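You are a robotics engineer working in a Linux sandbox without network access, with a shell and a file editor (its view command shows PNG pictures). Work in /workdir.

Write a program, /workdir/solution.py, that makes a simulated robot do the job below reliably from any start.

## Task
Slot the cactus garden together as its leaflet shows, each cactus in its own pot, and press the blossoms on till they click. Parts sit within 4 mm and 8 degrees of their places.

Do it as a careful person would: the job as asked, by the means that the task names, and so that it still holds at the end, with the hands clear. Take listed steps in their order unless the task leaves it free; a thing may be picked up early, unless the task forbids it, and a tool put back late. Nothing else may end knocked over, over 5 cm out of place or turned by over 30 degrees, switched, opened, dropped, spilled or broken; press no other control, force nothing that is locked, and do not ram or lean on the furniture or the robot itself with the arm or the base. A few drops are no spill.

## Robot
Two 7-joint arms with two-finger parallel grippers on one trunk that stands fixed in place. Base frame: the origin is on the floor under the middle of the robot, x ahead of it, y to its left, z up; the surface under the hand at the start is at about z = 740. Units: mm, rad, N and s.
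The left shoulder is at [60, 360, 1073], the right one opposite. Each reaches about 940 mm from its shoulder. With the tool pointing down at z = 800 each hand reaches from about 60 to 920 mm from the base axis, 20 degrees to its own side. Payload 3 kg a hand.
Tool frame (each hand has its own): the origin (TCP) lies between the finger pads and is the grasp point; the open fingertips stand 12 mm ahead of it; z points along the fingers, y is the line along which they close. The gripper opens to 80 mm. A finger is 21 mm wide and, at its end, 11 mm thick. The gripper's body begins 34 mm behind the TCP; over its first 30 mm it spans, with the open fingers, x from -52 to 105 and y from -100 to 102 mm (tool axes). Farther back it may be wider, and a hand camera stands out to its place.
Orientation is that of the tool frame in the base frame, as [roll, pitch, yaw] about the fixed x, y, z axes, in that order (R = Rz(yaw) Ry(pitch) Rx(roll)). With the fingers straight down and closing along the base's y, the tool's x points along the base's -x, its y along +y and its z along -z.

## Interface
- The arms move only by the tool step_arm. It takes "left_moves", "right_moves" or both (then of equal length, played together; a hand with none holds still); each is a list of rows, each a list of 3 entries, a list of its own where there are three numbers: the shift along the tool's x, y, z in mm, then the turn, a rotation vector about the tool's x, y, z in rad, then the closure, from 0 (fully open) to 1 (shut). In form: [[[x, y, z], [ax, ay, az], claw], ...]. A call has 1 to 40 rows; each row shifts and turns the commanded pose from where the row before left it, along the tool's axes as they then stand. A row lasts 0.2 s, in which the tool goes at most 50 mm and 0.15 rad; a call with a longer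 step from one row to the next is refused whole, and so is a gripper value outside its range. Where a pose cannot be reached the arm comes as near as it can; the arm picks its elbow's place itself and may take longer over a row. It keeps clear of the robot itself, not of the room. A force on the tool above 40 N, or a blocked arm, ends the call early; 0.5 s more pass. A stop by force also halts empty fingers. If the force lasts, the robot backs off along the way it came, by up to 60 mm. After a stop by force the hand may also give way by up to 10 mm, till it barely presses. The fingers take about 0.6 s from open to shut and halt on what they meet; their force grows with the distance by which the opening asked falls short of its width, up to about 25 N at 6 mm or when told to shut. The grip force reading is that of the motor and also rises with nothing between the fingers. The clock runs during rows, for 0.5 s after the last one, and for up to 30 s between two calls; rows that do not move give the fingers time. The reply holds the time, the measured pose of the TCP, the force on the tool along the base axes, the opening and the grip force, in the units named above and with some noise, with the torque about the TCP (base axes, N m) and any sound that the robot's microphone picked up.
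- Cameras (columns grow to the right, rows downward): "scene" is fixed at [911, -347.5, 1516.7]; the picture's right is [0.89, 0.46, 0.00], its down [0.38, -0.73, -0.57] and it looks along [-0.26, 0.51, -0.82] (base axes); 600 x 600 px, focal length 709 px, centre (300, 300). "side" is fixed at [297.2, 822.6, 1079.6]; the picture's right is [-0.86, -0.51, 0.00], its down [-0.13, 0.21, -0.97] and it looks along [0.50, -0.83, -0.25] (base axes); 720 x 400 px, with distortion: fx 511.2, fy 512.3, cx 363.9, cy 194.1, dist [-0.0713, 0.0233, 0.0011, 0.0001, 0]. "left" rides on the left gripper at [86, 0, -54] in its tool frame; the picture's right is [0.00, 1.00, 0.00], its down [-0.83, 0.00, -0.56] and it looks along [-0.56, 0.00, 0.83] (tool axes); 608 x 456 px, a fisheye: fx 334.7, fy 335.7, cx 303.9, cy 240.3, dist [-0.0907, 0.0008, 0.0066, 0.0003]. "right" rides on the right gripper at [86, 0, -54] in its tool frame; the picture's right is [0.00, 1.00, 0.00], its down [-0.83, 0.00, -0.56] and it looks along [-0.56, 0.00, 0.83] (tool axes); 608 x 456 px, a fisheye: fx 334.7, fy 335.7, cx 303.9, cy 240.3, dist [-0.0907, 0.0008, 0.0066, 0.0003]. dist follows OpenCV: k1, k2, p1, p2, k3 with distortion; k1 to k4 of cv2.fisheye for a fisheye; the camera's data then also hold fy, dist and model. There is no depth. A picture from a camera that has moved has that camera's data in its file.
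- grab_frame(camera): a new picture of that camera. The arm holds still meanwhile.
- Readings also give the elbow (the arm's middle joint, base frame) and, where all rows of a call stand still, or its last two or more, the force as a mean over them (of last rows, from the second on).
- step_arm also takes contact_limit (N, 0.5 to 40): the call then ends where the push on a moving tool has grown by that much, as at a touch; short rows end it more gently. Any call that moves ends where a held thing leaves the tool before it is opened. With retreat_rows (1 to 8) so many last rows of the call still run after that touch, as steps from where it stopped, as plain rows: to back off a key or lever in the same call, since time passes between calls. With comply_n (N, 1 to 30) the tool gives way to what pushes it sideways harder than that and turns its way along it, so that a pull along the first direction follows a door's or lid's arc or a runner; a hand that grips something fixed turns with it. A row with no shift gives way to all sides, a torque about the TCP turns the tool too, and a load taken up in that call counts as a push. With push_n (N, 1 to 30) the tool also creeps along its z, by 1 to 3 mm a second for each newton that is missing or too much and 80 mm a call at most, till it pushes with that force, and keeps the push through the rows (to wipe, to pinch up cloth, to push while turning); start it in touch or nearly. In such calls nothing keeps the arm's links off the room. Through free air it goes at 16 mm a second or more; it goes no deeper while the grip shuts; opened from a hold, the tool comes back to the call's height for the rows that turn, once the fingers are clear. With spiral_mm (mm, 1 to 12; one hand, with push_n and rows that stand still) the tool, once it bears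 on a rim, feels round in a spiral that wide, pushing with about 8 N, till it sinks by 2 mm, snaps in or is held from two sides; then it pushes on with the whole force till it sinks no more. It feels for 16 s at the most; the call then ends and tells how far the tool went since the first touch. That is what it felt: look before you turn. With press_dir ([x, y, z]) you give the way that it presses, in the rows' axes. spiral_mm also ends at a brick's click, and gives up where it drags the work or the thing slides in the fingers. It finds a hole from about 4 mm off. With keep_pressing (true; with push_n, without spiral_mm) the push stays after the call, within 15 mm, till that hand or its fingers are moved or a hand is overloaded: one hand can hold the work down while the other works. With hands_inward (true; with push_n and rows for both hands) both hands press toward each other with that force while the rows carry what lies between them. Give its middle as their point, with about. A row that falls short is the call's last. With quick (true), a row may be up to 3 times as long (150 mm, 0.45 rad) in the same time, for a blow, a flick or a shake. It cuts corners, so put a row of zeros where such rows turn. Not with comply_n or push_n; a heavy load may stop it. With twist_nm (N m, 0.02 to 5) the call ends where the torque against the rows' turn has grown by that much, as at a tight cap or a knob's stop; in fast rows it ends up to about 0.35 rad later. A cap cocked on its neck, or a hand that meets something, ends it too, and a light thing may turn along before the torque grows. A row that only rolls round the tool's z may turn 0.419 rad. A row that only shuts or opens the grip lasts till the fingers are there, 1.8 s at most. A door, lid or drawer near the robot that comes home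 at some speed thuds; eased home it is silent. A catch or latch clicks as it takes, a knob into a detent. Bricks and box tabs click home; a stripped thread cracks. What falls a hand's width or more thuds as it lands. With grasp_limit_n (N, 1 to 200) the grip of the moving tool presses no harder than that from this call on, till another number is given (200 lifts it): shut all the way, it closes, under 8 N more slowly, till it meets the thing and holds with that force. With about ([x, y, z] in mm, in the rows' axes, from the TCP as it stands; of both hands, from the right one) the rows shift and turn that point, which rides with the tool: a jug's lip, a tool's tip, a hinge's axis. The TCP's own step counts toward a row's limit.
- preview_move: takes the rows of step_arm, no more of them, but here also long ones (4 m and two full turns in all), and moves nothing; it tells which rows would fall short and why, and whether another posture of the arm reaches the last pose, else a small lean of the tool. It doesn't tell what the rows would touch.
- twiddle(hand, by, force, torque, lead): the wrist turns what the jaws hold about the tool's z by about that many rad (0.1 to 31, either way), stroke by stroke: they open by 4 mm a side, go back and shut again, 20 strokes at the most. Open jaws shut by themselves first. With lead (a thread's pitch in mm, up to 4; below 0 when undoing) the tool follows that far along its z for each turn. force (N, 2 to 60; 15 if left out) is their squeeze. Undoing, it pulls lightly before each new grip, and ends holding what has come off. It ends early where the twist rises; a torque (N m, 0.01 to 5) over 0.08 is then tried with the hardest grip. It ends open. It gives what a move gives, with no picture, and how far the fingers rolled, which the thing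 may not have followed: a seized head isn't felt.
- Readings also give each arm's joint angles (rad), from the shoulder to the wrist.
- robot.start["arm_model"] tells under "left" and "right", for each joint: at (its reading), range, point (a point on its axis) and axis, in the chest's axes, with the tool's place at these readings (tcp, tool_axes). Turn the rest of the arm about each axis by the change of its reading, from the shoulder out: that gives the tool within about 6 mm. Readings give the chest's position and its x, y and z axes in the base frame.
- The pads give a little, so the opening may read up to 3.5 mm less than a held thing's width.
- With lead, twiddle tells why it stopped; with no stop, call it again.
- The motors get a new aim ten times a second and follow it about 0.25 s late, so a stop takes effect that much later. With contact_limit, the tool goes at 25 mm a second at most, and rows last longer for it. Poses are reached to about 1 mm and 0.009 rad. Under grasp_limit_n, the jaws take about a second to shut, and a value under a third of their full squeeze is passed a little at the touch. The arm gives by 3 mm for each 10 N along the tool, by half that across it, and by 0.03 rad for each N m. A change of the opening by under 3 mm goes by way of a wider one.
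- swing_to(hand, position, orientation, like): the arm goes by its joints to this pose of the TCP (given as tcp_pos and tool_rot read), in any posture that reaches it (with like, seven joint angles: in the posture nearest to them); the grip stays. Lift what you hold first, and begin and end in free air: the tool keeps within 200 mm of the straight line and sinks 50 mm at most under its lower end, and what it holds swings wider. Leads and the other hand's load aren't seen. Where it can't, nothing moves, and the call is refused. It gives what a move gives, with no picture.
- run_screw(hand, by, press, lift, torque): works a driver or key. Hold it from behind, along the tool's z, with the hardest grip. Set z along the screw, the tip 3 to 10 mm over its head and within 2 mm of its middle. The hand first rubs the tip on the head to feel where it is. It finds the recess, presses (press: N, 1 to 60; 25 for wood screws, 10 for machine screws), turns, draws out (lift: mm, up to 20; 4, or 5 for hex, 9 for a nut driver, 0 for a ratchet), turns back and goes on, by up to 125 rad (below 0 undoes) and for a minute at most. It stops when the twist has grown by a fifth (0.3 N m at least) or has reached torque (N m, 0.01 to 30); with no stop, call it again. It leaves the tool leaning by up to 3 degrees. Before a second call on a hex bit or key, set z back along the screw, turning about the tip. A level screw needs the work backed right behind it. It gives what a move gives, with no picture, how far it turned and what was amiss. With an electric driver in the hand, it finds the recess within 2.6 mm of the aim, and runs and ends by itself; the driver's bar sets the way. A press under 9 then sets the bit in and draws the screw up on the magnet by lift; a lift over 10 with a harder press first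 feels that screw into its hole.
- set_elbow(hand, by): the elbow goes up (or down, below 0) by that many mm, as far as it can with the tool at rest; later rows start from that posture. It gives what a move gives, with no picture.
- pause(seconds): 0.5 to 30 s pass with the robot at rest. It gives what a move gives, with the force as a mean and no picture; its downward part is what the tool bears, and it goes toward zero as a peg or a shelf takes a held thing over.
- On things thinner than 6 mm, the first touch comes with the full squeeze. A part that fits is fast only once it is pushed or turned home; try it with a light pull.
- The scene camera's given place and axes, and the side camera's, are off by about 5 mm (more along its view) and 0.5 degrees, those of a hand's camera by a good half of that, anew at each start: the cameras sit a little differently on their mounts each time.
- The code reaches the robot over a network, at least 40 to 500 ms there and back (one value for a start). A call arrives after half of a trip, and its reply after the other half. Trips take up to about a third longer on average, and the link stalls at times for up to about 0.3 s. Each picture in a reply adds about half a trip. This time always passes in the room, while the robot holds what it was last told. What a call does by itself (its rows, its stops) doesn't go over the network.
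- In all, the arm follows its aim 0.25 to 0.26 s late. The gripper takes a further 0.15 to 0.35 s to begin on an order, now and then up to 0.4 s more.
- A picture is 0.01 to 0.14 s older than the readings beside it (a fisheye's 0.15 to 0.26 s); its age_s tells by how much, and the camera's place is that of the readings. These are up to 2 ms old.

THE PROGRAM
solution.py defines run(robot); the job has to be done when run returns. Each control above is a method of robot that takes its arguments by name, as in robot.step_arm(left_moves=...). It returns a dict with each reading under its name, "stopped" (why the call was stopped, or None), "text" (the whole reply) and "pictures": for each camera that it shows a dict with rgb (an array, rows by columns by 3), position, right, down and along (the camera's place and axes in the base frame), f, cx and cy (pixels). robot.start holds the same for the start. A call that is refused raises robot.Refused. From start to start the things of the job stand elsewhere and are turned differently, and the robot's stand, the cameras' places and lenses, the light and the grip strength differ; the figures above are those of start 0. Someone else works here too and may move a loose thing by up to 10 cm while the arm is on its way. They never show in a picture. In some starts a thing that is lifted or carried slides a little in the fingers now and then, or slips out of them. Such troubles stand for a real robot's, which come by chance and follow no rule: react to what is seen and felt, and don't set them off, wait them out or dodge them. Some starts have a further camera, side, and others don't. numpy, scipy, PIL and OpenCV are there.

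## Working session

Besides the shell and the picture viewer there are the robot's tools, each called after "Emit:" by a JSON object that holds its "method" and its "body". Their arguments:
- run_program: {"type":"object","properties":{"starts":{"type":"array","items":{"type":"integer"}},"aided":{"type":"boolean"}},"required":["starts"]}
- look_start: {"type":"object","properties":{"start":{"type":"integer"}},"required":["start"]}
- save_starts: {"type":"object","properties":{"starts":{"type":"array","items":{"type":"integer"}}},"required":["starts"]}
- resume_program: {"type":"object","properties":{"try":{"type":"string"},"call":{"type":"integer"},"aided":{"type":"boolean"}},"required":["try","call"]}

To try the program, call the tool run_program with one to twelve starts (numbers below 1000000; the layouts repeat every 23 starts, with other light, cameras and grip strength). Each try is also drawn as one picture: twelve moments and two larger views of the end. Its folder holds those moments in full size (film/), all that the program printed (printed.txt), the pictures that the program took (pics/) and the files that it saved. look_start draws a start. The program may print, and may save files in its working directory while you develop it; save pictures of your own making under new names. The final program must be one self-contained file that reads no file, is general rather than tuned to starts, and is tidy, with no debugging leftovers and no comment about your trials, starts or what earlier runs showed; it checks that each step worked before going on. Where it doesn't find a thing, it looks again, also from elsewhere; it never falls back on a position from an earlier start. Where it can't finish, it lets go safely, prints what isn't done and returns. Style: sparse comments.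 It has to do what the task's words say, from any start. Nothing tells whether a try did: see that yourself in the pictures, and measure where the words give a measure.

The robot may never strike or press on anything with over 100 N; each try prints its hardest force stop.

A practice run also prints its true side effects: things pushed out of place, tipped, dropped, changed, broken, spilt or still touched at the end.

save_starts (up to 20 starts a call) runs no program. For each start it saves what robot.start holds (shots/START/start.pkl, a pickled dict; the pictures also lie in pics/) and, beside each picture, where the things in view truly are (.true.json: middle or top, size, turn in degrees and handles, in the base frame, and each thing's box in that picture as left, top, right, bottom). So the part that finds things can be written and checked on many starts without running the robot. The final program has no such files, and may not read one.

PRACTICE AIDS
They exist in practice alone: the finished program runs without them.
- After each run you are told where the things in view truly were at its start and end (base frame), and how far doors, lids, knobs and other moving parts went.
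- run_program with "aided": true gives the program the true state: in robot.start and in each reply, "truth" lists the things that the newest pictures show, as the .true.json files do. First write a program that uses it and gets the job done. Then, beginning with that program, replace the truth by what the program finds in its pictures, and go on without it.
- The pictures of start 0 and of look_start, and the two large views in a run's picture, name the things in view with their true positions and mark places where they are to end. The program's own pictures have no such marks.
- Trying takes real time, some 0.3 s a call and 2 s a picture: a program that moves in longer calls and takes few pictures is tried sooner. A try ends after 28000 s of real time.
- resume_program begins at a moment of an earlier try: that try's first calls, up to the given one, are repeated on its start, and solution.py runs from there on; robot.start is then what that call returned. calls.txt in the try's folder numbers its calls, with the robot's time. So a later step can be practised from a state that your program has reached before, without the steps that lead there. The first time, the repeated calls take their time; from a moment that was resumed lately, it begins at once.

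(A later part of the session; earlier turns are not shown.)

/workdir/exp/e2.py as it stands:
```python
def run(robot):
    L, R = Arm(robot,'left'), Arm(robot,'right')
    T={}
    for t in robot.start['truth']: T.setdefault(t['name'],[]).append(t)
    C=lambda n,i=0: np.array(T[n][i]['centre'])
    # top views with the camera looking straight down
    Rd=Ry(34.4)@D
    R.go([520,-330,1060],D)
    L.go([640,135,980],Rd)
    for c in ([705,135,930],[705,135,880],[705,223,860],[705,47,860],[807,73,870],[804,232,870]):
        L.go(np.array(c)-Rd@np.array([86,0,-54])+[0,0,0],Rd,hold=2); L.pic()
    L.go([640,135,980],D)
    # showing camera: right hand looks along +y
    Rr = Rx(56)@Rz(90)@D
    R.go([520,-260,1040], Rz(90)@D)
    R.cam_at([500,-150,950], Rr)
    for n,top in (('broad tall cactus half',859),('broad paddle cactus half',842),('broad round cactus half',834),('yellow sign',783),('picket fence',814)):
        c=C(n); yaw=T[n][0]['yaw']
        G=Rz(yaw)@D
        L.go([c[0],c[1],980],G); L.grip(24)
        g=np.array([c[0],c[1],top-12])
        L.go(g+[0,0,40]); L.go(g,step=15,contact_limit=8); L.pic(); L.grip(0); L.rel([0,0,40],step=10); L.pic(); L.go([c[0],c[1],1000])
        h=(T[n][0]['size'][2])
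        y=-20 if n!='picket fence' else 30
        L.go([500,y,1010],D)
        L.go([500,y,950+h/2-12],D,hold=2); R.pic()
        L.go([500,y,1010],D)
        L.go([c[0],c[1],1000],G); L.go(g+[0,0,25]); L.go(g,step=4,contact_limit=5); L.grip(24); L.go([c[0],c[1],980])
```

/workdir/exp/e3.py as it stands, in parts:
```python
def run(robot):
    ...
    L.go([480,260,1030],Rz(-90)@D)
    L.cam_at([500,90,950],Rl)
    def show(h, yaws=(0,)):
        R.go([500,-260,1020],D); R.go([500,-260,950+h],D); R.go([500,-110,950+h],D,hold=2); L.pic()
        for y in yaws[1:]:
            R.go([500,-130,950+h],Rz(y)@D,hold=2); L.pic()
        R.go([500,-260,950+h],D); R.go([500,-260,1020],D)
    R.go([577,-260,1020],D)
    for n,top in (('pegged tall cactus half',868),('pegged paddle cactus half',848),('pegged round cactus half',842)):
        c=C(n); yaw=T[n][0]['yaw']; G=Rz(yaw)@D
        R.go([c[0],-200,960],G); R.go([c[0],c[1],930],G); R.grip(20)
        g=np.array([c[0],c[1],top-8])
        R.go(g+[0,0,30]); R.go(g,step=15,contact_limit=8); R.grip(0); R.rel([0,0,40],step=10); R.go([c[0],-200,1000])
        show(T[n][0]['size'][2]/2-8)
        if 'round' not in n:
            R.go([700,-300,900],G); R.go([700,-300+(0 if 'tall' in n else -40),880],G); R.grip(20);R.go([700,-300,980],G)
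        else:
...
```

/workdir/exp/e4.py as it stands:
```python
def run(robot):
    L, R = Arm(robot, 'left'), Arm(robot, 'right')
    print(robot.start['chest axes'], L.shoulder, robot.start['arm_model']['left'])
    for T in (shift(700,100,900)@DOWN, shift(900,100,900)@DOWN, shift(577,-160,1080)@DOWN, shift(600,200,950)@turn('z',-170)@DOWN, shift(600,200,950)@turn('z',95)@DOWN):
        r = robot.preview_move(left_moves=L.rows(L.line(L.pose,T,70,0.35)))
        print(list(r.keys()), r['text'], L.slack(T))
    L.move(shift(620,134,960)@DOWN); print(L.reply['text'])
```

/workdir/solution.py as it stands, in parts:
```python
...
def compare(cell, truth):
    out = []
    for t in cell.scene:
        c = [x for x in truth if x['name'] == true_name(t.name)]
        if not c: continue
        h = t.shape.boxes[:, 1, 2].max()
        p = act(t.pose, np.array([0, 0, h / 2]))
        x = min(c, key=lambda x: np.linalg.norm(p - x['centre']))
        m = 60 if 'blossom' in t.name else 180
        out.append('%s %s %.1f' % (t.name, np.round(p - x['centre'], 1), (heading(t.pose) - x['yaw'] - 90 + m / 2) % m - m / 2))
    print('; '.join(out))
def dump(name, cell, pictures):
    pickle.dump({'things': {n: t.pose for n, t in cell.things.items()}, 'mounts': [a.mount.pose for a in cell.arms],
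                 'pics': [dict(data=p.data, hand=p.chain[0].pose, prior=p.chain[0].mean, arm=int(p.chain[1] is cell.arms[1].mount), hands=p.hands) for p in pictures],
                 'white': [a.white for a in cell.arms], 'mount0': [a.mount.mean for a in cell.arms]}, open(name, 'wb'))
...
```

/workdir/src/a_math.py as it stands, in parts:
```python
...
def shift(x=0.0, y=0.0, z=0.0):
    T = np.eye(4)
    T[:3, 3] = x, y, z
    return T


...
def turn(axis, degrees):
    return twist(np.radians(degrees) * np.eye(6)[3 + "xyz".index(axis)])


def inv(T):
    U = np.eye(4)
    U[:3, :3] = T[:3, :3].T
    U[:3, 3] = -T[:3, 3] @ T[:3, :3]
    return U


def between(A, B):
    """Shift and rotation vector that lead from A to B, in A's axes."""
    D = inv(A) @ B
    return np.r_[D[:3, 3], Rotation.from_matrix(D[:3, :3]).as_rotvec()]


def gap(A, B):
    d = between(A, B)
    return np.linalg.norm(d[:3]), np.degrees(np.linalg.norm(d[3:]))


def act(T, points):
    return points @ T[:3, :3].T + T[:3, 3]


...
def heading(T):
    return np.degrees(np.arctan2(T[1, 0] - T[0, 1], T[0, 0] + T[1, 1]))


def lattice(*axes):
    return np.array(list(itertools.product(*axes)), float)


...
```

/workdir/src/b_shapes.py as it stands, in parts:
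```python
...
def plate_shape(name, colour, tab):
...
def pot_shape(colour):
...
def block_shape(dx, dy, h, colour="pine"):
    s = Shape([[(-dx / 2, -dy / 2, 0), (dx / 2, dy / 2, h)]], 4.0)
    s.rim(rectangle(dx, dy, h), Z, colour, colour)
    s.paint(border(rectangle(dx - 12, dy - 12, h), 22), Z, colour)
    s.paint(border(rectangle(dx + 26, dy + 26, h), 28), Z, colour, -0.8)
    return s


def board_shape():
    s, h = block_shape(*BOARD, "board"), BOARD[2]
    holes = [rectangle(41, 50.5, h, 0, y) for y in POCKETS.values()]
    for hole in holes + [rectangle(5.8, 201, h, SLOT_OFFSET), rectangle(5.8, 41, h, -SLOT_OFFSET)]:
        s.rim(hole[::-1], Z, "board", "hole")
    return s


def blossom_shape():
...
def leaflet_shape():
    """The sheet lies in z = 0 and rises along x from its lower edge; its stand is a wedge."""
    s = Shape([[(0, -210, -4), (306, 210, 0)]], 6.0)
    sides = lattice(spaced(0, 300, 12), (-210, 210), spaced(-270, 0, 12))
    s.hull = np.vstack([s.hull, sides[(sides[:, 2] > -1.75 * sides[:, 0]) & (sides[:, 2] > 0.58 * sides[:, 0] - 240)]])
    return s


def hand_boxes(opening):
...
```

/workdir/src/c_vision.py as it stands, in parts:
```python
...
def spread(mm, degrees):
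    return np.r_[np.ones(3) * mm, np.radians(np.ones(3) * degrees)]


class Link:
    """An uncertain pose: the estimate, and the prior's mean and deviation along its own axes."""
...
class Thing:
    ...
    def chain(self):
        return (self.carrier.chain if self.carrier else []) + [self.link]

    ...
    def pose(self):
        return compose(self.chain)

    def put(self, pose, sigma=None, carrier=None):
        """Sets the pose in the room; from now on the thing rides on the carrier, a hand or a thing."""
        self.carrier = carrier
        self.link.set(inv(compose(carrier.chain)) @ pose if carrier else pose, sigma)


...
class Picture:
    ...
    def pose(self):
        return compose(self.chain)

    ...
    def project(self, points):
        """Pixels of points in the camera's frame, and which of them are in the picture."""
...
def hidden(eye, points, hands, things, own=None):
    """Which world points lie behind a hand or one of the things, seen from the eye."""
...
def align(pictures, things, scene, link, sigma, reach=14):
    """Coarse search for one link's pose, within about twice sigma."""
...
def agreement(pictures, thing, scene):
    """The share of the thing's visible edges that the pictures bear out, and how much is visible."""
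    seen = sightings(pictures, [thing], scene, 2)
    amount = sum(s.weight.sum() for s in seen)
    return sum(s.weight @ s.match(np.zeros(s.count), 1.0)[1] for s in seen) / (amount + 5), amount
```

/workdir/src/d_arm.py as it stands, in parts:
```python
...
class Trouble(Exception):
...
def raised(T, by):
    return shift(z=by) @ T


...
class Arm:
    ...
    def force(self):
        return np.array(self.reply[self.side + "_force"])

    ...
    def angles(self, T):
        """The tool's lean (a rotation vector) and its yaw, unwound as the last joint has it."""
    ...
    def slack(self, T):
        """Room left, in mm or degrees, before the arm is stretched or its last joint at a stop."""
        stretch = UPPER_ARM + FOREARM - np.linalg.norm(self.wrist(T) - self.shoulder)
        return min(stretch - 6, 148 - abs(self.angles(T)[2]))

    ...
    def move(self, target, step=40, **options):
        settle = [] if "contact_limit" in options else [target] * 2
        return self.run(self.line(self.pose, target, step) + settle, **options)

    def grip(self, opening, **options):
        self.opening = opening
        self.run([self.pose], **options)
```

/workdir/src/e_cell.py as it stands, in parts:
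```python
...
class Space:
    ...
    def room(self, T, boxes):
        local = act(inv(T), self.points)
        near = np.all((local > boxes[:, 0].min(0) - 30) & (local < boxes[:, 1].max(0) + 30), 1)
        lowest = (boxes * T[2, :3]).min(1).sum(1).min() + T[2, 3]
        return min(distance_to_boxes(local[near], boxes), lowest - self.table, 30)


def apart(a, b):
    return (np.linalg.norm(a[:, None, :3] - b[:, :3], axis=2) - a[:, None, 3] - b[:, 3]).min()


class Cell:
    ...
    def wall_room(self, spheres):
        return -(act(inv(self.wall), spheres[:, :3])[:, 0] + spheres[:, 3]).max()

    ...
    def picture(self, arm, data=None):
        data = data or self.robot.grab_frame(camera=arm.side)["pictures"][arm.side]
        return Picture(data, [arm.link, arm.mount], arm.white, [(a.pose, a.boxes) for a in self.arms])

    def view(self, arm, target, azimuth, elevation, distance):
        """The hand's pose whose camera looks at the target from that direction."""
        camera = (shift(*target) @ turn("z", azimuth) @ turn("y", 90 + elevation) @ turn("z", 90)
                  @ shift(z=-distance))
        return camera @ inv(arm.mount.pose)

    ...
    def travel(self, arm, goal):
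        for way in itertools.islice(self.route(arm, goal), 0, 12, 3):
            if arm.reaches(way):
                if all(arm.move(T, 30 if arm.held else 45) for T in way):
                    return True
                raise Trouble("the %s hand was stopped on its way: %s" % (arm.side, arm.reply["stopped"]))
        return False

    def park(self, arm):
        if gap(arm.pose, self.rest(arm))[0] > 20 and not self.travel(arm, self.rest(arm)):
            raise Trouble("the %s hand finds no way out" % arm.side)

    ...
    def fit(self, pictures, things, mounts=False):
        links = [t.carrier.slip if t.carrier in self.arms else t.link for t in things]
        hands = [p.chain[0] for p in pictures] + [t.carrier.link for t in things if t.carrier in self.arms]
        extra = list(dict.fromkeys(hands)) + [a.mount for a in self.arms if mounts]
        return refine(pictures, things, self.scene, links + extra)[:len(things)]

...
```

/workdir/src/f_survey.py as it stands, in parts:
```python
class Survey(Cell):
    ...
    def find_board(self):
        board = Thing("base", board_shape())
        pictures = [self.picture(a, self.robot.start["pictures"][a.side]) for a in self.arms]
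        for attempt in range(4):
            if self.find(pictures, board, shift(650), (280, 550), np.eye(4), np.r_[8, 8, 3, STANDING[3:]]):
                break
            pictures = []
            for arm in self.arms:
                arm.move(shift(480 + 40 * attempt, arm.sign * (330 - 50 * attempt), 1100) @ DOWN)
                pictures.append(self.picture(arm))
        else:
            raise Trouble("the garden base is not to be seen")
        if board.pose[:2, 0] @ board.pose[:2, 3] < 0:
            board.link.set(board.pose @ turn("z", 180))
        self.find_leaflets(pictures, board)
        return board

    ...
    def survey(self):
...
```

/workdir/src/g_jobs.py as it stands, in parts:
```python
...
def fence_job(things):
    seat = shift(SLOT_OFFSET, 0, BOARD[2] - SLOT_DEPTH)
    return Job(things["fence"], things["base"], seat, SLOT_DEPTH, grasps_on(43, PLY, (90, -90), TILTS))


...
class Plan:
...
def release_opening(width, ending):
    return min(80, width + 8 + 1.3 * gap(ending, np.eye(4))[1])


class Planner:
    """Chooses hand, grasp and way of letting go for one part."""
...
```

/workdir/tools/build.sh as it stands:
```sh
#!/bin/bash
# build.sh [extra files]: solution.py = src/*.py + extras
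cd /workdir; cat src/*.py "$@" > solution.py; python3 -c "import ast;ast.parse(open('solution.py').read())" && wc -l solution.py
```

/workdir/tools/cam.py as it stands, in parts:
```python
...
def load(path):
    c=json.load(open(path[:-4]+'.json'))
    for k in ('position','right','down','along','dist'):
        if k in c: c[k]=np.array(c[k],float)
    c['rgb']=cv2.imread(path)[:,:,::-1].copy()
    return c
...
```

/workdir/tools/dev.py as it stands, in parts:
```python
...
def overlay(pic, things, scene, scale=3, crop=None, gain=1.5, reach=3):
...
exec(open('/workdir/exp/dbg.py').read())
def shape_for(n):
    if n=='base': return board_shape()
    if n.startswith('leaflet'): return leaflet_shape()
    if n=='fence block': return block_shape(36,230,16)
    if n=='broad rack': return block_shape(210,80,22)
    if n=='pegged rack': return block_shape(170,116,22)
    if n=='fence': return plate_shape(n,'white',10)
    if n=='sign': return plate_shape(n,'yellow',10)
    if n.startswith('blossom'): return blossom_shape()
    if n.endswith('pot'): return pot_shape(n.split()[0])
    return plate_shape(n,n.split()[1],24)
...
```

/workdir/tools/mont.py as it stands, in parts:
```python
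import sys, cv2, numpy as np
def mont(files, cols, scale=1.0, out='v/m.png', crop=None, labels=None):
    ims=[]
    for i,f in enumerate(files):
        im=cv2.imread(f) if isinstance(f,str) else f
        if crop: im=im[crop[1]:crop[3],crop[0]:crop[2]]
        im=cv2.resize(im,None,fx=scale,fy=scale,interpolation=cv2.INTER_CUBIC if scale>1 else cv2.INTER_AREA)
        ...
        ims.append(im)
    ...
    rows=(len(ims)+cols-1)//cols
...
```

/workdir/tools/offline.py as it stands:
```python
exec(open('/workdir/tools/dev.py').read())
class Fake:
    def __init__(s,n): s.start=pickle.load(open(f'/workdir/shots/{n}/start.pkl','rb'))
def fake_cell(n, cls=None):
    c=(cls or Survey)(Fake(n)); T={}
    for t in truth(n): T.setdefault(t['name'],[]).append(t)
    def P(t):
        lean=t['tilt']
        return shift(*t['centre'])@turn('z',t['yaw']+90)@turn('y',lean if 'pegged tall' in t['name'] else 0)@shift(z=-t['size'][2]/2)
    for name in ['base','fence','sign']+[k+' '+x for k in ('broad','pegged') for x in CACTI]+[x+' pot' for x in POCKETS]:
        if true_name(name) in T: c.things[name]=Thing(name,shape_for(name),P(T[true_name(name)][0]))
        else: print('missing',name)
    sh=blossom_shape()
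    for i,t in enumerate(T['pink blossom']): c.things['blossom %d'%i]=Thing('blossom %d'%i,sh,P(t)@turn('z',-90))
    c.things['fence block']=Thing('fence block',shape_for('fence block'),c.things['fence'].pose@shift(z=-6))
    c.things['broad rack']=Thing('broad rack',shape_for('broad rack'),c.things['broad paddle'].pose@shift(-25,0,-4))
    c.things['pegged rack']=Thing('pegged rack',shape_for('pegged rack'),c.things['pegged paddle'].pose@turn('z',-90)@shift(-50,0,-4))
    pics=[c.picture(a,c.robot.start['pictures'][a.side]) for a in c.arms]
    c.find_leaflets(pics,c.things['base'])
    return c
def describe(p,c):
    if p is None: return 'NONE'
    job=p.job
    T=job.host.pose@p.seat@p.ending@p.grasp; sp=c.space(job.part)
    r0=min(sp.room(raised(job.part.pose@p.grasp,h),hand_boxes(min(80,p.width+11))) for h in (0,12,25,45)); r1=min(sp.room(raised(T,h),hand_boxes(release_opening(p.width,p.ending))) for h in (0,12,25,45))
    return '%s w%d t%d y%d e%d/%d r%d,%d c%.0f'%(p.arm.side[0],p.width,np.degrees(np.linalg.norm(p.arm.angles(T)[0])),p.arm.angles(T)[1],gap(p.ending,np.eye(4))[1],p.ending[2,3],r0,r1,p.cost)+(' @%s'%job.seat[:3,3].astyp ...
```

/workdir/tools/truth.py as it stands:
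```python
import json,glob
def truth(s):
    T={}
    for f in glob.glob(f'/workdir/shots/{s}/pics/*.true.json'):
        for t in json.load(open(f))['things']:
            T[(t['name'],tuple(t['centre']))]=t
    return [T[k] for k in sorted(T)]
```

```bash
cd /workdir; cat > src/h_work.py <<'E'
# ---------------------------------------------------------------- handling the parts

IN_HAND = np.r_[3, 0.3, 3, np.radians([1, 3, 1])]
AT_REST = np.r_[2, 2, 0.5, np.radians([0.4, 0.4, 2])]


def ancestors(thing):
    return [thing] + (ancestors(thing.carrier) if isinstance(thing.carrier, Thing) else [])


class Builder(Survey):
    def viewpoints(self, arm, groups, poses, axis=None):
        """Hand poses whose camera sees each group of points, clear of the other hand's poses; the best first."""
        other, space, boxes = self.other(arm), self.space(), arm.boxes
        spheres = np.vstack([other.spheres(T) for T in poses])
        centre, points = np.mean([g.mean(0) for g in groups], 0), np.vstack(groups)
        rated = []
        for azimuth, elevation, distance in lattice(range(0, 360, 20), (20, 30, 42, 58), (170, 215, 270, 340)):
            T = self.view(arm, centre, azimuth, elevation, distance)
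            if arm.slack(T) < 10:
                continue
            own = arm.spheres(T)
            if apart(own, spheres) > 25 and self.wall_room(own) > 30 and space.room(T, boxes) > 20:
                camera = T @ arm.mount.pose
                seen = ~hidden(camera[:3, 3], points, [(other.pose, other.boxes), (T, boxes)], self.scene)
                shares = [s.mean() for s in np.split(seen, np.cumsum([len(g) for g in groups])[:-1])]
                along = 1 if axis is None else 0.4 + 0.6 * abs(camera[:3, 2] @ axis)
                rated.append((np.prod(shares) ** (1 / len(shares)) * along / distance, T))
        return [T for _, T in sorted(rated, key=lambda r: -r[0])]

    def watch(self, arm, groups, poses, axis=None):
        return any(self.travel(arm, T) for T in self.viewpoints(arm, groups, poses, axis)[:24:2])

    def edges_near(self, thing, place, radius):
        points = act(thing.pose, thing.shape.edges[:, :3])
        distance = np.linalg.norm(points - place, axis=1)
        near = points[distance < max(radius, np.sort(distance)[20])]
        return near[::len(near) // 40 + 1]

    def pick(self, plan):
        arm, part = plan.arm, plan.job.part
        self.park(self.other(arm))
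        arm.grip(min(plan.width + 11, 80))
        if not self.travel(arm, raised(part.pose @ plan.grasp, 55)):
            raise Trouble("no way to the " + part.name)
        pictures = [self.picture(arm)]
        before = part.pose
        self.fit(pictures, ancestors(part))
        log(" pick", part.name, between(before, part.pose) * DEG, agreement(pictures, part, self.scene))
        T = part.pose @ plan.grasp
        arm.move(raised(T, 30))
        if not arm.move(T, 5, contact_limit=6):
            raise Trouble("the fingers met something at the " + part.name)
        arm.run([T] * 2)
        arm.grip(0)
        log(" width", arm.width, arm.force)
        if abs(arm.width + 0.7 - plan.width) > 3:
            raise Trouble("missed the " + part.name)
        arm.held, arm.slip = part, Link(np.eye(4), IN_HAND)
        part.put(arm.pose @ inv(plan.grasp), carrier=arm)
        up = part.pose[:3, 2]
        if not arm.move(shift(*up * 25) @ arm.pose, 5, contact_limit=10):
            raise Trouble("the %s sticks" % part.name)
        arm.move(raised(arm.pose, 25), 20)

    def aim(self, plan, height):
        """The hand's pose that holds the part so high over its seat."""
        job = plan.job
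        return raised(job.host.pose @ plan.seat, height) @ plan.ending @ inv(job.part.pose) @ plan.arm.pose

    def measure(self, plan, observer):
        job, arm = plan.job, plan.arm
        pictures = [self.picture(a) for a in [arm] + observer]
        things = [job.part] + ancestors(job.guide or job.host)
        align(pictures, [job.part], self.scene, arm.slip, arm.slip.sigma * 0.6)
        sigma = self.fit(pictures, things)
        log(" measure slip", between(np.eye(4), arm.slip.pose) * DEG, "+-", sigma[0] * DEG,
            "off", between(job.host.pose @ plan.seat, job.part.pose) * DEG,
            [round(agreement(pictures, t, self.scene)[0], 2) for t in things])
        keep(self, pictures)

    def place(self, plan):
        job, arm, observer = plan.job, plan.arm, self.other(plan.arm)
        entry = job.depth - plan.ending[2, 3]
        if not self.travel(arm, self.aim(plan, entry + 20)):
            raise Trouble("no way to the place of the " + job.part.name)
        place = raised(job.host.pose @ plan.seat, job.depth)[:3, 3]
        groups = [self.edges_near(t, place, 45) for t in (job.part, job.guide or job.host)]
        watching = self.watch(observer, groups, [raised(arm.pose, h) for h in (60, 0, -entry - 20)], arm.pose[:3, 1])
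        for height in (entry + 5, entry + 3):
            self.measure(plan, [observer] * watching)
            arm.move(self.aim(plan, height), 10)
        mark(self, "hover " + job.part.name, plan)
        self.insert(plan)
        self.release(plan)

    def insert(self, plan):
        arm = plan.arm
        goal = self.aim(plan, 0)
        arm.move(raised(goal, -3), 1.0, contact_limit=4)
        log(" insert", (arm.reading - goal)[:3, 3], arm.force, arm.reply["stopped"])

    def release(self, plan):
        job, arm = plan.job, plan.arm
        arm.grip(release_opening(plan.width, plan.ending))
        arm.held = None
        job.part.put(job.host.pose @ plan.seat, spread(2, 2), job.host)
        arm.move(raised(arm.pose, 50), 10)
        pictures = [self.picture(a) for a in self.arms]
        self.fit(pictures, ancestors(job.part))
        log(" placed", between(job.host.pose @ plan.seat, job.part.pose) * DEG, agreement(pictures, job.part, self.scene))
        keep(self, pictures)

    def install(self, job):
        plan = Planner(self, job.part).plan(job)
        log(job.part.name, describe(plan, self))
        self.pick(plan)
        self.place(plan)
        return plan.job is job


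E
cat > exp/dbg.py <<'E'
import pickle, time, os, traceback
np.set_printoptions(precision=2, suppress=True, linewidth=200)
DEG = np.r_[1, 1, 1, 57.3, 57.3, 57.3]
CALLS = [0]
def log(*a):
    print(*[round(float(x), 2) if isinstance(x, (float, np.floating)) else np.array(x, float) if isinstance(x, tuple) else x for x in a])
TRUE = {'base': 'garden base', 'fence': 'picket fence', 'sign': 'yellow sign'}
def true_name(n):
    if n.startswith(('broad', 'pegged')) and 'rack' not in n: return n + ' cactus half'
    if n.startswith('blossom'): return 'pink blossom'
    return TRUE.get(n, n)
def compare(cell, truth, names=None):
    out = []
    for t in cell.scene:
        c = [x for x in truth if x['name'] == true_name(t.name)]
        if not c or names and t.name not in names: continue
        h = t.shape.boxes[:, 1, 2].max()
        p = act(t.pose, np.array([0, 0, h / 2]))
        x = min(c, key=lambda x: np.linalg.norm(p - x['centre']))
        m = 60 if 'blossom' in t.name else 180
        out.append('%s %s %.1f' % (t.name, np.round(p - x['centre'], 1), (heading(t.pose) - x['yaw'] - 90 + m / 2) % m - m / 2))
    print('; '.join(out))
_shapes = {}
def shape_for(n):
    if n.startswith(('blossom', 'leaflet')): n = n.split()[0]
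    if n not in _shapes:
        _shapes[n] = (board_shape() if n == 'base' else leaflet_shape() if n == 'leaflet' else block_shape(36, 230, 16) if n == 'fence block'
            else block_shape(210, 80, 22) if n == 'broad rack' else block_shape(170, 116, 22) if n == 'pegged rack'
            else plate_shape(n, 'white', 10) if n == 'fence' else plate_shape(n, 'yellow', 10) if n == 'sign' else blossom_shape() if n == 'blossom'
            else pot_shape(n.split()[0]) if n.endswith('pot') else plate_shape(n, n.split()[1], 24))
    return _shapes[n]
def link_state(l): return (l.pose, l.mean, l.sigma)
def link_from(s):
    l = Link(s[1], s[2]); l.pose = s[0]; return l
def state_of(cell):
    key = {id(t): n for n, t in cell.things.items()}
    key.update({id(a): a.side for a in cell.arms})
    return dict(things={n: (link_state(t.link), key.get(id(t.carrier))) for n, t in cell.things.items()},
                arms=[dict(link=link_state(a.link), slip=link_state(a.slip), mount=link_state(a.mount), opening=a.opening, held=key.get(id(a.held)),
                           reply={k: v for k, v in a.reply.items() if k != 'pictures'}) for a in cell.arms],
                table=cell.table, wall=cell.wall, call=CALLS[0])
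def restore(cell, s):
    cell.things = {n: Thing(n, shape_for(n)) for n in s['things']}
    by = dict(cell.things, left=cell.arms[0], right=cell.arms[1])
    for n, (l, c) in s['things'].items():
        cell.things[n].link, cell.things[n].carrier = link_from(l), by.get(c)
    for a, d in zip(cell.arms, s['arms']):
        a.link, a.slip, a.mount, a.opening, a.held, a.reply = link_from(d['link']), link_from(d['slip']), link_from(d['mount']), d['opening'], by.get(d['held']), d['reply']
    cell.table, cell.wall = s['table'], s['wall']
def mark(cell, name, plan=None):
    s = state_of(cell); s['name'] = name
    if plan: s['plan'] = dict(arm=plan.arm.side, grasp=plan.grasp, width=plan.width, seat=plan.seat, ending=plan.ending, stop=plan.job.depth == 0)
    pickle.dump(s, open('mark_%04d.pkl' % CALLS[0], 'wb'))
    print('#%d %s t=%.0f cpu=%.0f' % (CALLS[0], name, max(a.reply['t'] for a in cell.arms), time.process_time()))
def keep(cell, pictures):
    s = state_of(cell)
    s['pics'] = [dict(data={k: v for k, v in p.data.items()}, hand=link_state(p.chain[0]), now=any(p.chain[0] is a.link for a in cell.arms), arm=int(p.chain[1] is cell.arms[1].mount), hands=p.hands) for p in pictures]
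    pickle.dump(s, open('fit_%04d.pkl' % CALLS[0], 'wb'))
class Counted:
    def __init__(s, robot, start=None):
        s.robot, s.Refused, s.start, s.last, s.truth = robot, robot.Refused, start or robot.start, None, robot.start.get('truth')
        pickle.dump(s.start, open('start.pkl', 'wb'))
    def __getattr__(s, name):
        def call(**k):
            CALLS[0] += 1
            s.last = r = getattr(s.robot, name)(**k)
            s.truth = r.get('truth') or s.truth
            with open('replies.txt', 'a') as f:
                rows = k.get('left_moves') or k.get('right_moves') or []
                f.write('%d %s %s n=%d %s\n   %s\n' % (CALLS[0], name, 'L' if 'left_moves' in k else 'R' if 'right_moves' in k else '', len(rows), {a: b for a, b in k.items() if 'moves' not in a}, r['text'].replace('\n', ' | ')))
            return r
        return call
def resumed(robot, folder, call, cls=None):
    start = pickle.load(open('/workdir/runs/%s/start.pkl' % folder, 'rb'))
    cell = (cls or Builder)(Counted(robot, start))
    s = pickle.load(open('/workdir/runs/%s/mark_%04d.pkl' % (folder, call), 'rb'))
    restore(cell, s); CALLS[0] = call
    return cell, s
def plan_from(cell, job, s):
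    p = s['plan']
    return Plan(job, cell.arms[p['arm'] == 'right'], p['grasp'], p['width'], p['seat'], p['ending'], 0)
def describe(p, c):
    if p is None: return 'NONE'
    job = p.job
    T = job.host.pose @ p.seat @ p.ending @ p.grasp; sp = c.space(job.part)
    r0 = min(sp.room(raised(job.part.pose @ p.grasp, h), hand_boxes(min(80, p.width + 11))) for h in (0, 12, 25, 45)); r1 = min(sp.room(raised(T, h), hand_boxes(release_opening(p.width, p.ending))) for h in (0, 12, 25, 45))
    return '%s w%d t%d y%d e%d/%d r%d,%d c%.0f' % (p.arm.side[0], p.width, np.degrees(np.linalg.norm(p.arm.angles(T)[0])), p.arm.angles(T)[1], gap(p.ending, np.eye(4))[1], p.ending[2, 3], r0, r1, p.cost) + (' @%s' % job.seat[:3, 3].astype(int) if job.depth == 0 else '')
E
python3 - <<'E'
s=open('/workdir/tools/dev.py').read()
s=s[:s.index("def shape_for(n):")]+'''class Fake:
    Refused=Exception
    def __init__(s,f): s.start=pickle.load(open(f,'rb'))
def load_fit(folder, call):
    c=Builder(Fake(f'/workdir/runs/{folder}/start.pkl'))
    s=pickle.load(open(f'/workdir/runs/{folder}/fit_{call:04d}.pkl','rb')); restore(c,s)
    pics=[Picture(p['data'],[c.arms[p['arm']].link if p['now'] else link_from(p['hand']),c.arms[p['arm']].mount],c.arms[p['arm']].white,p['hands']) for p in s['pics']]
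    return c,pics
def load_mark(folder, call):
    c=Builder(Fake(f'/workdir/runs/{folder}/start.pkl'))
    s=pickle.load(open(f'/workdir/runs/{folder}/mark_{call:04d}.pkl','rb')); restore(c,s)
    return c,s
'''
open('/workdir/tools/dev.py','w').write(s)
s=open('/workdir/tools/offline.py').read()
s=s.replace('''class Fake:
    def __init__(s,n): s.start=pickle.load(open(f'/workdir/shots/{n}/start.pkl','rb'))
''','').replace("(cls or Survey)(Fake(n))","(cls or Builder)(Fake(f'/workdir/shots/{n}/start.pkl'))")
s=s[:s.index('def describe')]
open('/workdir/tools/offline.py','w').write(s)
E
cat > exp/e6.py <<'E'
def run(robot):
    c = Builder(Counted(robot))
    keep(c, c.survey())
    compare(c, robot.start['truth'])
    mark(c, 'surveyed')
    c.install(fence_job(c.things))
    compare(c, c.robot.truth, ['fence', 'base'])
    mark(c, 'fence done')
E
tools/build.sh exp/dbg.py exp/e6.py
```

```text
1304 solution.py
```

Emit:
{"method": "run_program", "body": {"starts": [0], "aided": true}}

```text
start 0: the program ran to its end; ended at 92 s after 67 calls; force stops 0; side effects: none; picture: runs/012_start0/film.png
truly, at the start (base frame, mm): garden base middle [705.0, 135.0, 748.0], turned -90.0 degrees; picket fence middle [616.0, 134.0, 780.0], turned -90.0 degrees; yellow sign middle [590.0, 358.0, 768.0], turned -80.0 degrees; blue pot middle [807.0, 73.0, 756.0], turned -85.0 degrees; broad round cactus half middle [638.0, 367.0, 789.0], turned -80.0 degrees; pegged round cactus half middle [730.0, -37.0, 793.0], turned 2.0 degrees; orange pot middle [804.0, 232.0, 756.0], turned -100.0 degrees; broad tall cactus half middle [766.0, 389.0, 801.0], turned -80.0 degrees; pegged tall cactus half middle [733.0, -118.0, 806.0], turned 2.0 degrees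; cream pot middle [843.0, -128.0, 756.0], turned 11.0 degrees; broad paddle cactus half middle [702.0, 378.0, 793.0], turned -80.0 degrees; pegged paddle cactus half middle [732.0, -79.0, 796.0], turned 2.0 degrees; pink blossom middle [655.0, -41.0, 769.0], turned 2.0 degrees; pink blossom middle [658.0, -121.0, 769.0], turned 2.0 degrees; pink blossom middle [620.0, -83.0, 769.0], turned 2.0 degrees; fence block middle [616.0, 134.0, 748.0], turned -90.0 degrees
truly, at the end (base frame, mm): garden base middle [705.0, 135.0, 748.0], turned -90.0 degrees; picket fence middle [749.0, 135.0, 780.0], turned -90.0 degrees; yellow sign middle [590.0, 358.0, 768.0], turned -80.0 degrees; blue pot middle [807.0, 73.0, 756.0], turned -85.0 degrees; broad round cactus half middle [638.0, 367.0, 789.0], turned -80.0 degrees; pegged round cactus half middle [730.0, -37.0, 793.0], turned 2.0 degrees; orange pot middle [804.0, 232.0, 756.0], turned -100.0 degrees; broad tall cactus half middle [766.0, 389.0, 801.0], turned -80.0 degrees; pegged tall cactus half middle [733.0, -118.0, 806.0], turned 2.0 degrees; cream pot middle [843.0, -128.0, 756.0], turned 11.0 degrees; broad paddle cactus half middle [702.0, 378.0, 793.0], turned -80.0 degrees; pegged paddle cactus half middle [732.0, -79.0, 796.0], turned 2.0 degrees; pink blossom middle [655.0, -41.0, 769.0], turned 2.0 degrees; pink blossom middle [658.0, -121.0, 769.0], turned 2.0 degrees; pink blossom middle [620.0, -83.0, 769.0], turned 2.0 degrees; fence block middle [616.0, 134.0, 748.0], turned -90.0 degrees
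leaflet [843.74 127.02 744.  ] -0.88 0.4
leaflet [ 834.16 -493.13  744.  ] -0.88 0.29
leaflet [849.17 134.28 743.26] -0.38 0.62
leaflet [ 844.98 -500.92  743.26] -0.38 0.5
find pegged paddle [0.39, 0.17, 0.16] [731.89 -78.5  743.71]
base [-0.2  0.4 -0.8] -0.0; fence block [ 0.   0.2 -1.1] -0.1; fence [-0.4  0.2  0.3] -0.3; broad round [ 0.6 -0.  -0.2] 0.0; broad tall [ 0.6  0.8 -0.3] -0.4; broad paddle [ 0.5  0.5 -0.5] 0.1; pegged round [ 0.1  1.  -0.2] 0.2; pegged tall [ 0.1  0.9 -0. ] 0.1; pegged paddle [-0.2  0.9 -0.4] 0.1; sign [-0.3  0.5 -0. ] 0.2; blossom 0 [ 0.2  0.4 -0.7] -29.7; blossom 1 [ 0.2  0.8 -0.7] 30.0; blossom 2 [-0.   1.3 -0.7] -29.9; blue pot [-0.1 -0.3 -0.2] 0.3; orange pot [ 1.2  0.9 -0.4] 0.2; cream pot [-0.8  1.1  0.2] 0.3
#40 surveyed t=46 cpu=16
fence l w5 t0 y-90 e0/0 r22,20 c0
 pick fence [ 0.59 -0.09 -0.01  0.48 -0.5   0.02] [  0.63 113.1 ]
 width 4.5 [-0.7 -0.6  0.4]
 measure slip [-0.63 -0.3   0.89  0.03 -0.74  0.  ] +- [0.15 0.13 0.22 0.18 0.13 0.09] off [-0.14 -0.56 29.93 -0.81  0.01 -0.43] [np.float64(0.55), np.float64(0.65)]
 measure slip [-0.6  -0.49  1.11  0.21 -0.88  0.05] +- [0.2  0.11 0.24 0.18 0.14 0.08] off [-0.81 -0.48 14.48 -0.33  0.19  0.04] [np.float64(0.56), np.float64(0.61)]
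#62 hover fence t=87 cpu=17
 insert [ 0.29 -0.69 10.5 ] [0.1 0.2 0.3] stopped in row 6 (left hand): the force on the tool changed by as much as was asked; the commanded pose now lies on the row's line, as far along as the tool got
 placed [-0.92  0.04  1.18  0.04  0.83 -0.11] [  0.53 488.  ]
base [ 0.   1.  -0.4] 0.1; fence [-0.2  1.3  0.5] 0.0
#67 fence done t=92 cpu=17
```

```bash
cd /workdir; grep -A1 -E "^(4[5-9]|6[0-9]) step" runs/012_start0/replies.txt | grep -v '^--' | sed -E 's/(right_|left_joint|left_elbow|chest)[^|]*\|//g' | cut -c1-700; ls runs/012_start0
```

```text
45 step_arm L n=16 {}
   t: 69.5 | left_tcp_pos: [614.3, 134.7, 843.0] | left_tool_rot: [-3.134, -0.001, 1.569] | left_force: [-0.1, 0.0, -0.4] | left_mean force: [0.32, -0.37, 0.05] | left_torque: [-0.04, -0.01, 0.01] | left_gripper_width: 15.5 | left_finger_force: 0.1 |            left joints allow a turn about the tool's z of: [2.967, -3.84] |  chest axes: [[1.0, -0.0001, 0.0], [0.0001, 1.0, 0.0], [0.0, 0.0, 1.0]]
47 step_arm L n=3 {}
   t: 70.8 | left_tcp_pos: [615.2, 133.2, 818.4] | left_tool_rot: [3.14, -0.013, 1.557] | left_force: [0.6, -0.5, -0.2] | left_mean force: [0.33, -0.13, -0.41] | left_torque: [-0.02, 0.02, 0.04] | left_gripper_width: 15.5 | left_finger_force: 0.0 |            left joints allow a turn about the tool's z of: [3.142, -3.84] |  chest axes: [[1.0, 0.0, 0.0], [0.0, 1.0, 0.0], [0.0, 0.0, 1.0]]
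48 step_arm L n=6 {'contact_limit': 6}
   t: 72.6 | left_tcp_pos: [616.2, 134.2, 787.3] | left_tool_rot: [3.14, -0.013, 1.558] | left_force: [0.4, -0.6, 0.6] | left_torque: [0.03, 0.03, 0.0] | left_gripper_width: 15.5 | left_finger_force: 0.1 |           left joints allow a turn about the tool's z of: [3.142, -3.84] |  chest axes: [[1.0, 0.0, 0.0], [0.0, 1.0, 0.0], [0.0, 0.0, 1.0]]
49 step_arm L n=2 {}
   t: 73.5 | left_tcp_pos: [615.5, 133.9, 788.7] | left_tool_rot: [3.14, -0.013, 1.568] | left_force: [0.4, -1.2, -0.5] | left_torque: [-0.01, -0.01, -0.01] | left_gripper_width: 15.5 | left_finger_force: 0.0 |           left joints allow a turn about the tool's z of: [3.142, -3.84] |  chest axes: [[1.0, 0.0, 0.0], [0.0, 1.0, 0.0], [0.0, 0.0, 1.0]]
62 step_arm L n=3 {}
   t: 86.7 | left_tcp_pos: [747.8, 134.6, 801.9] | left_tool_rot: [3.14, -0.02, 1.573] | left_force: [1.0, 0.2, -0.4] | left_mean force: [0.29, -0.18, -0.35] | left_torque: [0.02, 0.01, -0.01] | left_gripper_width: 4.5 | left_finger_force: 24.6 |            left joints allow a turn about the tool's z of: [2.793, -3.665] |  chest axes: [[1.0, 0.0, 0.0], [0.0, 1.0, 0.0], [0.0, 0.0, 1.0]]
63 step_arm L n=16 {'contact_limit': 4}
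   t: 88.5 | left_tcp_pos: [750.3, 136.1, 800.0] | left_tool_rot: [3.136, -0.013, 1.571] | left_force: [0.1, 0.2, 0.3] | left_torque: [-0.08, 0.04, -0.02] | left_gripper_width: 4.5 | left_finger_force: 25.2 |           left joints allow a turn about the tool's z of: [2.793, -3.665] |   stopped in row 6 (left hand): the force on the tool changed by as much as was asked; the commanded pose now lies on the row's line, as far along as the tool got
64 step_arm L n=1 {}
   t: 89.7 | left_tcp_pos: [750.4, 136.1, 799.9] | left_tool_rot: [-3.141, -0.021, 1.574] | left_force: [0.3, 0.1, -0.1] | left_mean force: [0.18, -0.11, 0.24] | left_torque: [-0.02, 0.0, -0.04] | left_gripper_width: 12.4 | left_finger_force: 0.1 |            left joints allow a turn about the tool's z of: [2.793, -3.665] |  chest axes: [[1.0, 0.0, 0.0], [0.0, 1.0, 0.0], [0.0, 0.0, 1.0]]
65 step_arm L n=8 {}
   t: 91.9 | left_tcp_pos: [749.4, 134.6, 849.6] | left_tool_rot: [-3.141, -0.021, 1.574] | left_force: [0.5, 0.3, -0.4] | left_mean force: [0.29, 0.08, 0.22] | left_torque: [-0.04, 0.02, 0.0] | left_gripper_width: 12.4 | left_finger_force: 0.0 |            left joints allow a turn about the tool's z of: [2.793, -3.665] |  chest axes: [[1.0, 0.0, 0.0], [0.0, 1.0, 0.0], [0.0, 0.0, 1.0]]
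calls.txt
film
film.png
fit_0040.pkl
fit_0058.pkl
fit_0061.pkl
fit_0067.pkl
mark_0040.pkl
mark_0062.pkl
mark_0067.pkl
pics
printed.txt
replies.txt
solution.py
start.pkl
```

```bash
cd /workdir; cat > tools/show.py <<'E'
exec(open('/workdir/tools/dev.py').read())
# show.py folder call names(comma) scale [crop radius]
c,pics=load_fit(sys.argv[1],int(sys.argv[2]))
things=[c.things[n] for n in sys.argv[3].split(',')]
sc=float(sys.argv[4]) if len(sys.argv)>4 else 1.5
ims=[]
for p in pics:
    crop=None
    if len(sys.argv)>5:
        r=int(sys.argv[5]); z=float(sys.argv[6]) if len(sys.argv)>6 else 10
        uv=p.project(act(inv(p.pose)@things[0].pose,np.array([[0,0,z]])))[0][0]
        crop=(max(0,uv[0]-r),max(0,uv[1]-r),max(0,uv[0]-r)+2*r,max(0,uv[1]-r)+2*r)
    ims.append(overlay(p,things,c.scene,sc,crop,gain=1.3))
mont(ims,2,1,'/workdir/v/a.png')
E
export OMP_NUM_THREADS=1 OPENBLAS_NUM_THREADS=1; python3 tools/show.py 012_start0 61 fence,base 1.6
```

```text
(no output)
```

View /workdir/v/a.png

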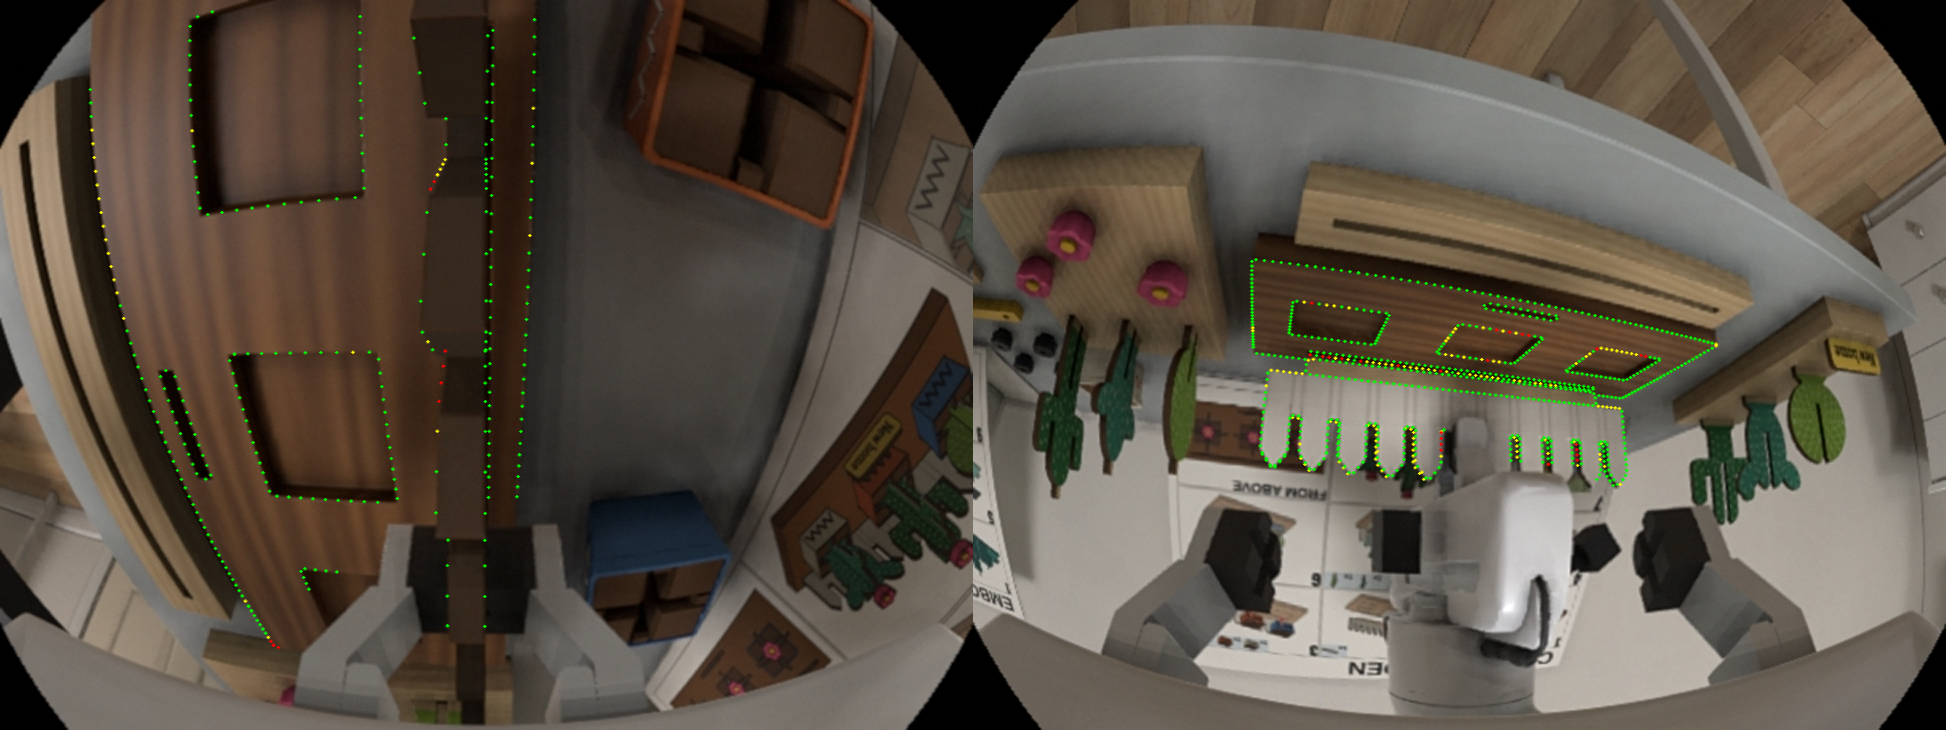

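```bash
cd /workdir; cat > exp/e7.py <<'E'
def run(robot):
    c, s = resumed(robot, '012_start0', 62)
    plan = plan_from(c, fence_job(c.things), s); arm = plan.arm
    goal = c.aim(plan, 0)
    short = lambda: ' '.join(l for l in arm.reply['text'].split('\n') if not l.startswith(('left', 'right', 'chest')))
    for off in (1.5, -1.5):
        g = shift(off) @ goal
        arm.move(raised(g, 13), 10)
        arm.move(raised(g, -3), 1.0, contact_limit=3)
        log('touch', off, (arm.reading - goal)[:3, 3], arm.force)
        arm.run([arm.pose] * 2, push_n=6, spiral_mm=3)
        log('spiral', (arm.reading - goal)[:3, 3], arm.force, short())
        arm.move(raised(arm.pose, 14), 3)
    for off in (0, .5, -.5, 1, -1, 1.5, -1.5):
        g = shift(off) @ goal @ turn('y', 2)
        arm.move(raised(g, 16), 10)
        arm.move(raised(g, 2), 1.0, contact_limit=3)
        log('tilted', off, (arm.reading - goal)[:3, 3], arm.force)
        arm.move(raised(arm.pose, 8), 3)
    c.picture(arm)
    compare(c, c.robot.truth, ['fence', 'base'])
E
tools/build.sh exp/dbg.py exp/e7.py
```

```text
1317 solution.py
```

Emit:
{"method": "resume_program", "body": {"try": "012_start0", "call": 62, "aided": true}}

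```text
start 0: the program ran to its end; ended at 144 s after 30 calls; force stops 0; side effects: cg fence is still touched; picture: runs/013_start0/film.png
truly, at the start (base frame, mm): garden base middle [705.0, 135.0, 748.0], turned -90.0 degrees; picket fence middle [616.0, 134.0, 780.0], turned -90.0 degrees; yellow sign middle [590.0, 358.0, 768.0], turned -80.0 degrees; blue pot middle [807.0, 73.0, 756.0], turned -85.0 degrees; broad round cactus half middle [638.0, 367.0, 789.0], turned -80.0 degrees; pegged round cactus half middle [730.0, -37.0, 793.0], turned 2.0 degrees; orange pot middle [804.0, 232.0, 756.0], turned -100.0 degrees; broad tall cactus half middle [766.0, 389.0, 801.0], turned -80.0 degrees; pegged tall cactus half middle [733.0, -118.0, 806.0], turned 2.0 degrees; cream pot middle [843.0, -128.0, 756.0], turned 11.0 degrees; broad paddle cactus half middle [702.0, 378.0, 793.0], turned -80.0 degrees; pegged paddle cactus half middle [732.0, -79.0, 796.0], turned 2.0 degrees; pink blossom middle [655.0, -41.0, 769.0], turned 2.0 degrees; pink blossom middle [658.0, -121.0, 769.0], turned 2.0 degrees; pink blossom middle [620.0, -83.0, 769.0], turned 2.0 degrees; fence block middle [616.0, 134.0, 748.0], turned -90.0 degrees
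truly, at the end (base frame, mm): garden base middle [701.0, 135.0, 748.0], turned -90.0 degrees; picket fence middle [748.0, 137.0, 799.0], turned -90.0 degrees; yellow sign middle [590.0, 358.0, 768.0], turned -80.0 degrees; blue pot middle [807.0, 73.0, 756.0], turned -85.0 degrees; broad round cactus half middle [638.0, 367.0, 789.0], turned -80.0 degrees; pegged round cactus half middle [730.0, -37.0, 793.0], turned 2.0 degrees; orange pot middle [804.0, 232.0, 756.0], turned -100.0 degrees; broad tall cactus half middle [766.0, 389.0, 801.0], turned -80.0 degrees; pegged tall cactus half middle [733.0, -118.0, 806.0], turned 2.0 degrees; cream pot middle [843.0, -128.0, 756.0], turned 11.0 degrees; broad paddle cactus half middle [702.0, 378.0, 793.0], turned -80.0 degrees; pegged paddle cactus half middle [732.0, -79.0, 796.0], turned 2.0 degrees; pink blossom middle [655.0, -41.0, 769.0], turned 2.0 degrees; pink blossom middle [658.0, -121.0, 769.0], turned 2.0 degrees; pink blossom middle [620.0, -83.0, 769.0], turned 2.0 degrees; fence block middle [616.0, 134.0, 748.0], turned -90.0 degrees
touch 1.5 [ 1.59 -0.19 10.6 ] [ 0.3 -0.6 -0.4]
spiral [-3.61 -1.99 -0.  ] [0.6 0.2 0.3] t: 95.9 the left tool went since the first touch: [-4.4, -0.9, -10.0] stopped in row 2 (left hand): it sank and bears again, or is held from two sides; the commanded pose is now the measured one
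touch -1.5 [-1.11  0.51  9.8 ] [ 0.1  0.8 -0.3]
spiral [-4.01 -0.99 -2.1 ] [ 0.  -0.2 -0.2] t: 107.0 the left tool went since the first touch: [-3.9, -1.6, -10.0] stopped in row 2 (left hand): it sank and bears again, or is held from two sides; the commanded pose is now the measured one
tilted 0 [-0.01 -1.59 10.8 ] [-0.2  0.   1.1]
tilted 0.5 [ 1.19 -0.99 13.2 ] [0.3 0.4 0.4]
tilted -0.5 [-1.31 -1.49 11.9 ] [-0.2 -0.4  0. ]
tilted 1 [ 0.49 -0.69 12.2 ] [-0.7 -0.3  0.2]
tilted -1 [-2.51 -1.29 10.3 ] [-0.5  0.1  0.3]
tilted 1.5 [ 0.59  0.61 10.  ] [0.1 0.  1.6]
tilted -1.5 [-2.31  1.01 10.6 ] [-0.2  0.   1. ]
base [ 4.4  1.  -0.5] 0.1; fence [-0.  -0.4 -1. ] 0.1
```

```bash
cd /workdir; cat > exp/e7.py <<'E'
def run(robot):
    c, s = resumed(robot, '012_start0', 62)
    plan = plan_from(c, fence_job(c.things), s); arm = plan.arm
    goal = c.aim(plan, 0)
    for tilt, top in ((0, 13), (2, 16)):
        out = []
        for off in (0, .3, -.3, .6, -.6, .9, -.9, 1.2, -1.2, 1.6, -1.6):
            g = shift(off) @ goal @ turn('y', tilt)
            arm.move(raised(g, top), 10)
            arm.move(raised(g, 6), 1.0, contact_limit=3)
            out.append((off, round((arm.reading - goal)[2, 3]), 'S' if arm.reply['stopped'] else 'ok', round(arm.force[0], 1)))
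            arm.move(raised(g, top), 3)
        print(tilt, sorted(out))
        c.picture(arm)
        compare(c, c.robot.truth, ['fence', 'base'])
E
tools/build.sh exp/dbg.py exp/e7.py
```

```text
1311 solution.py
```

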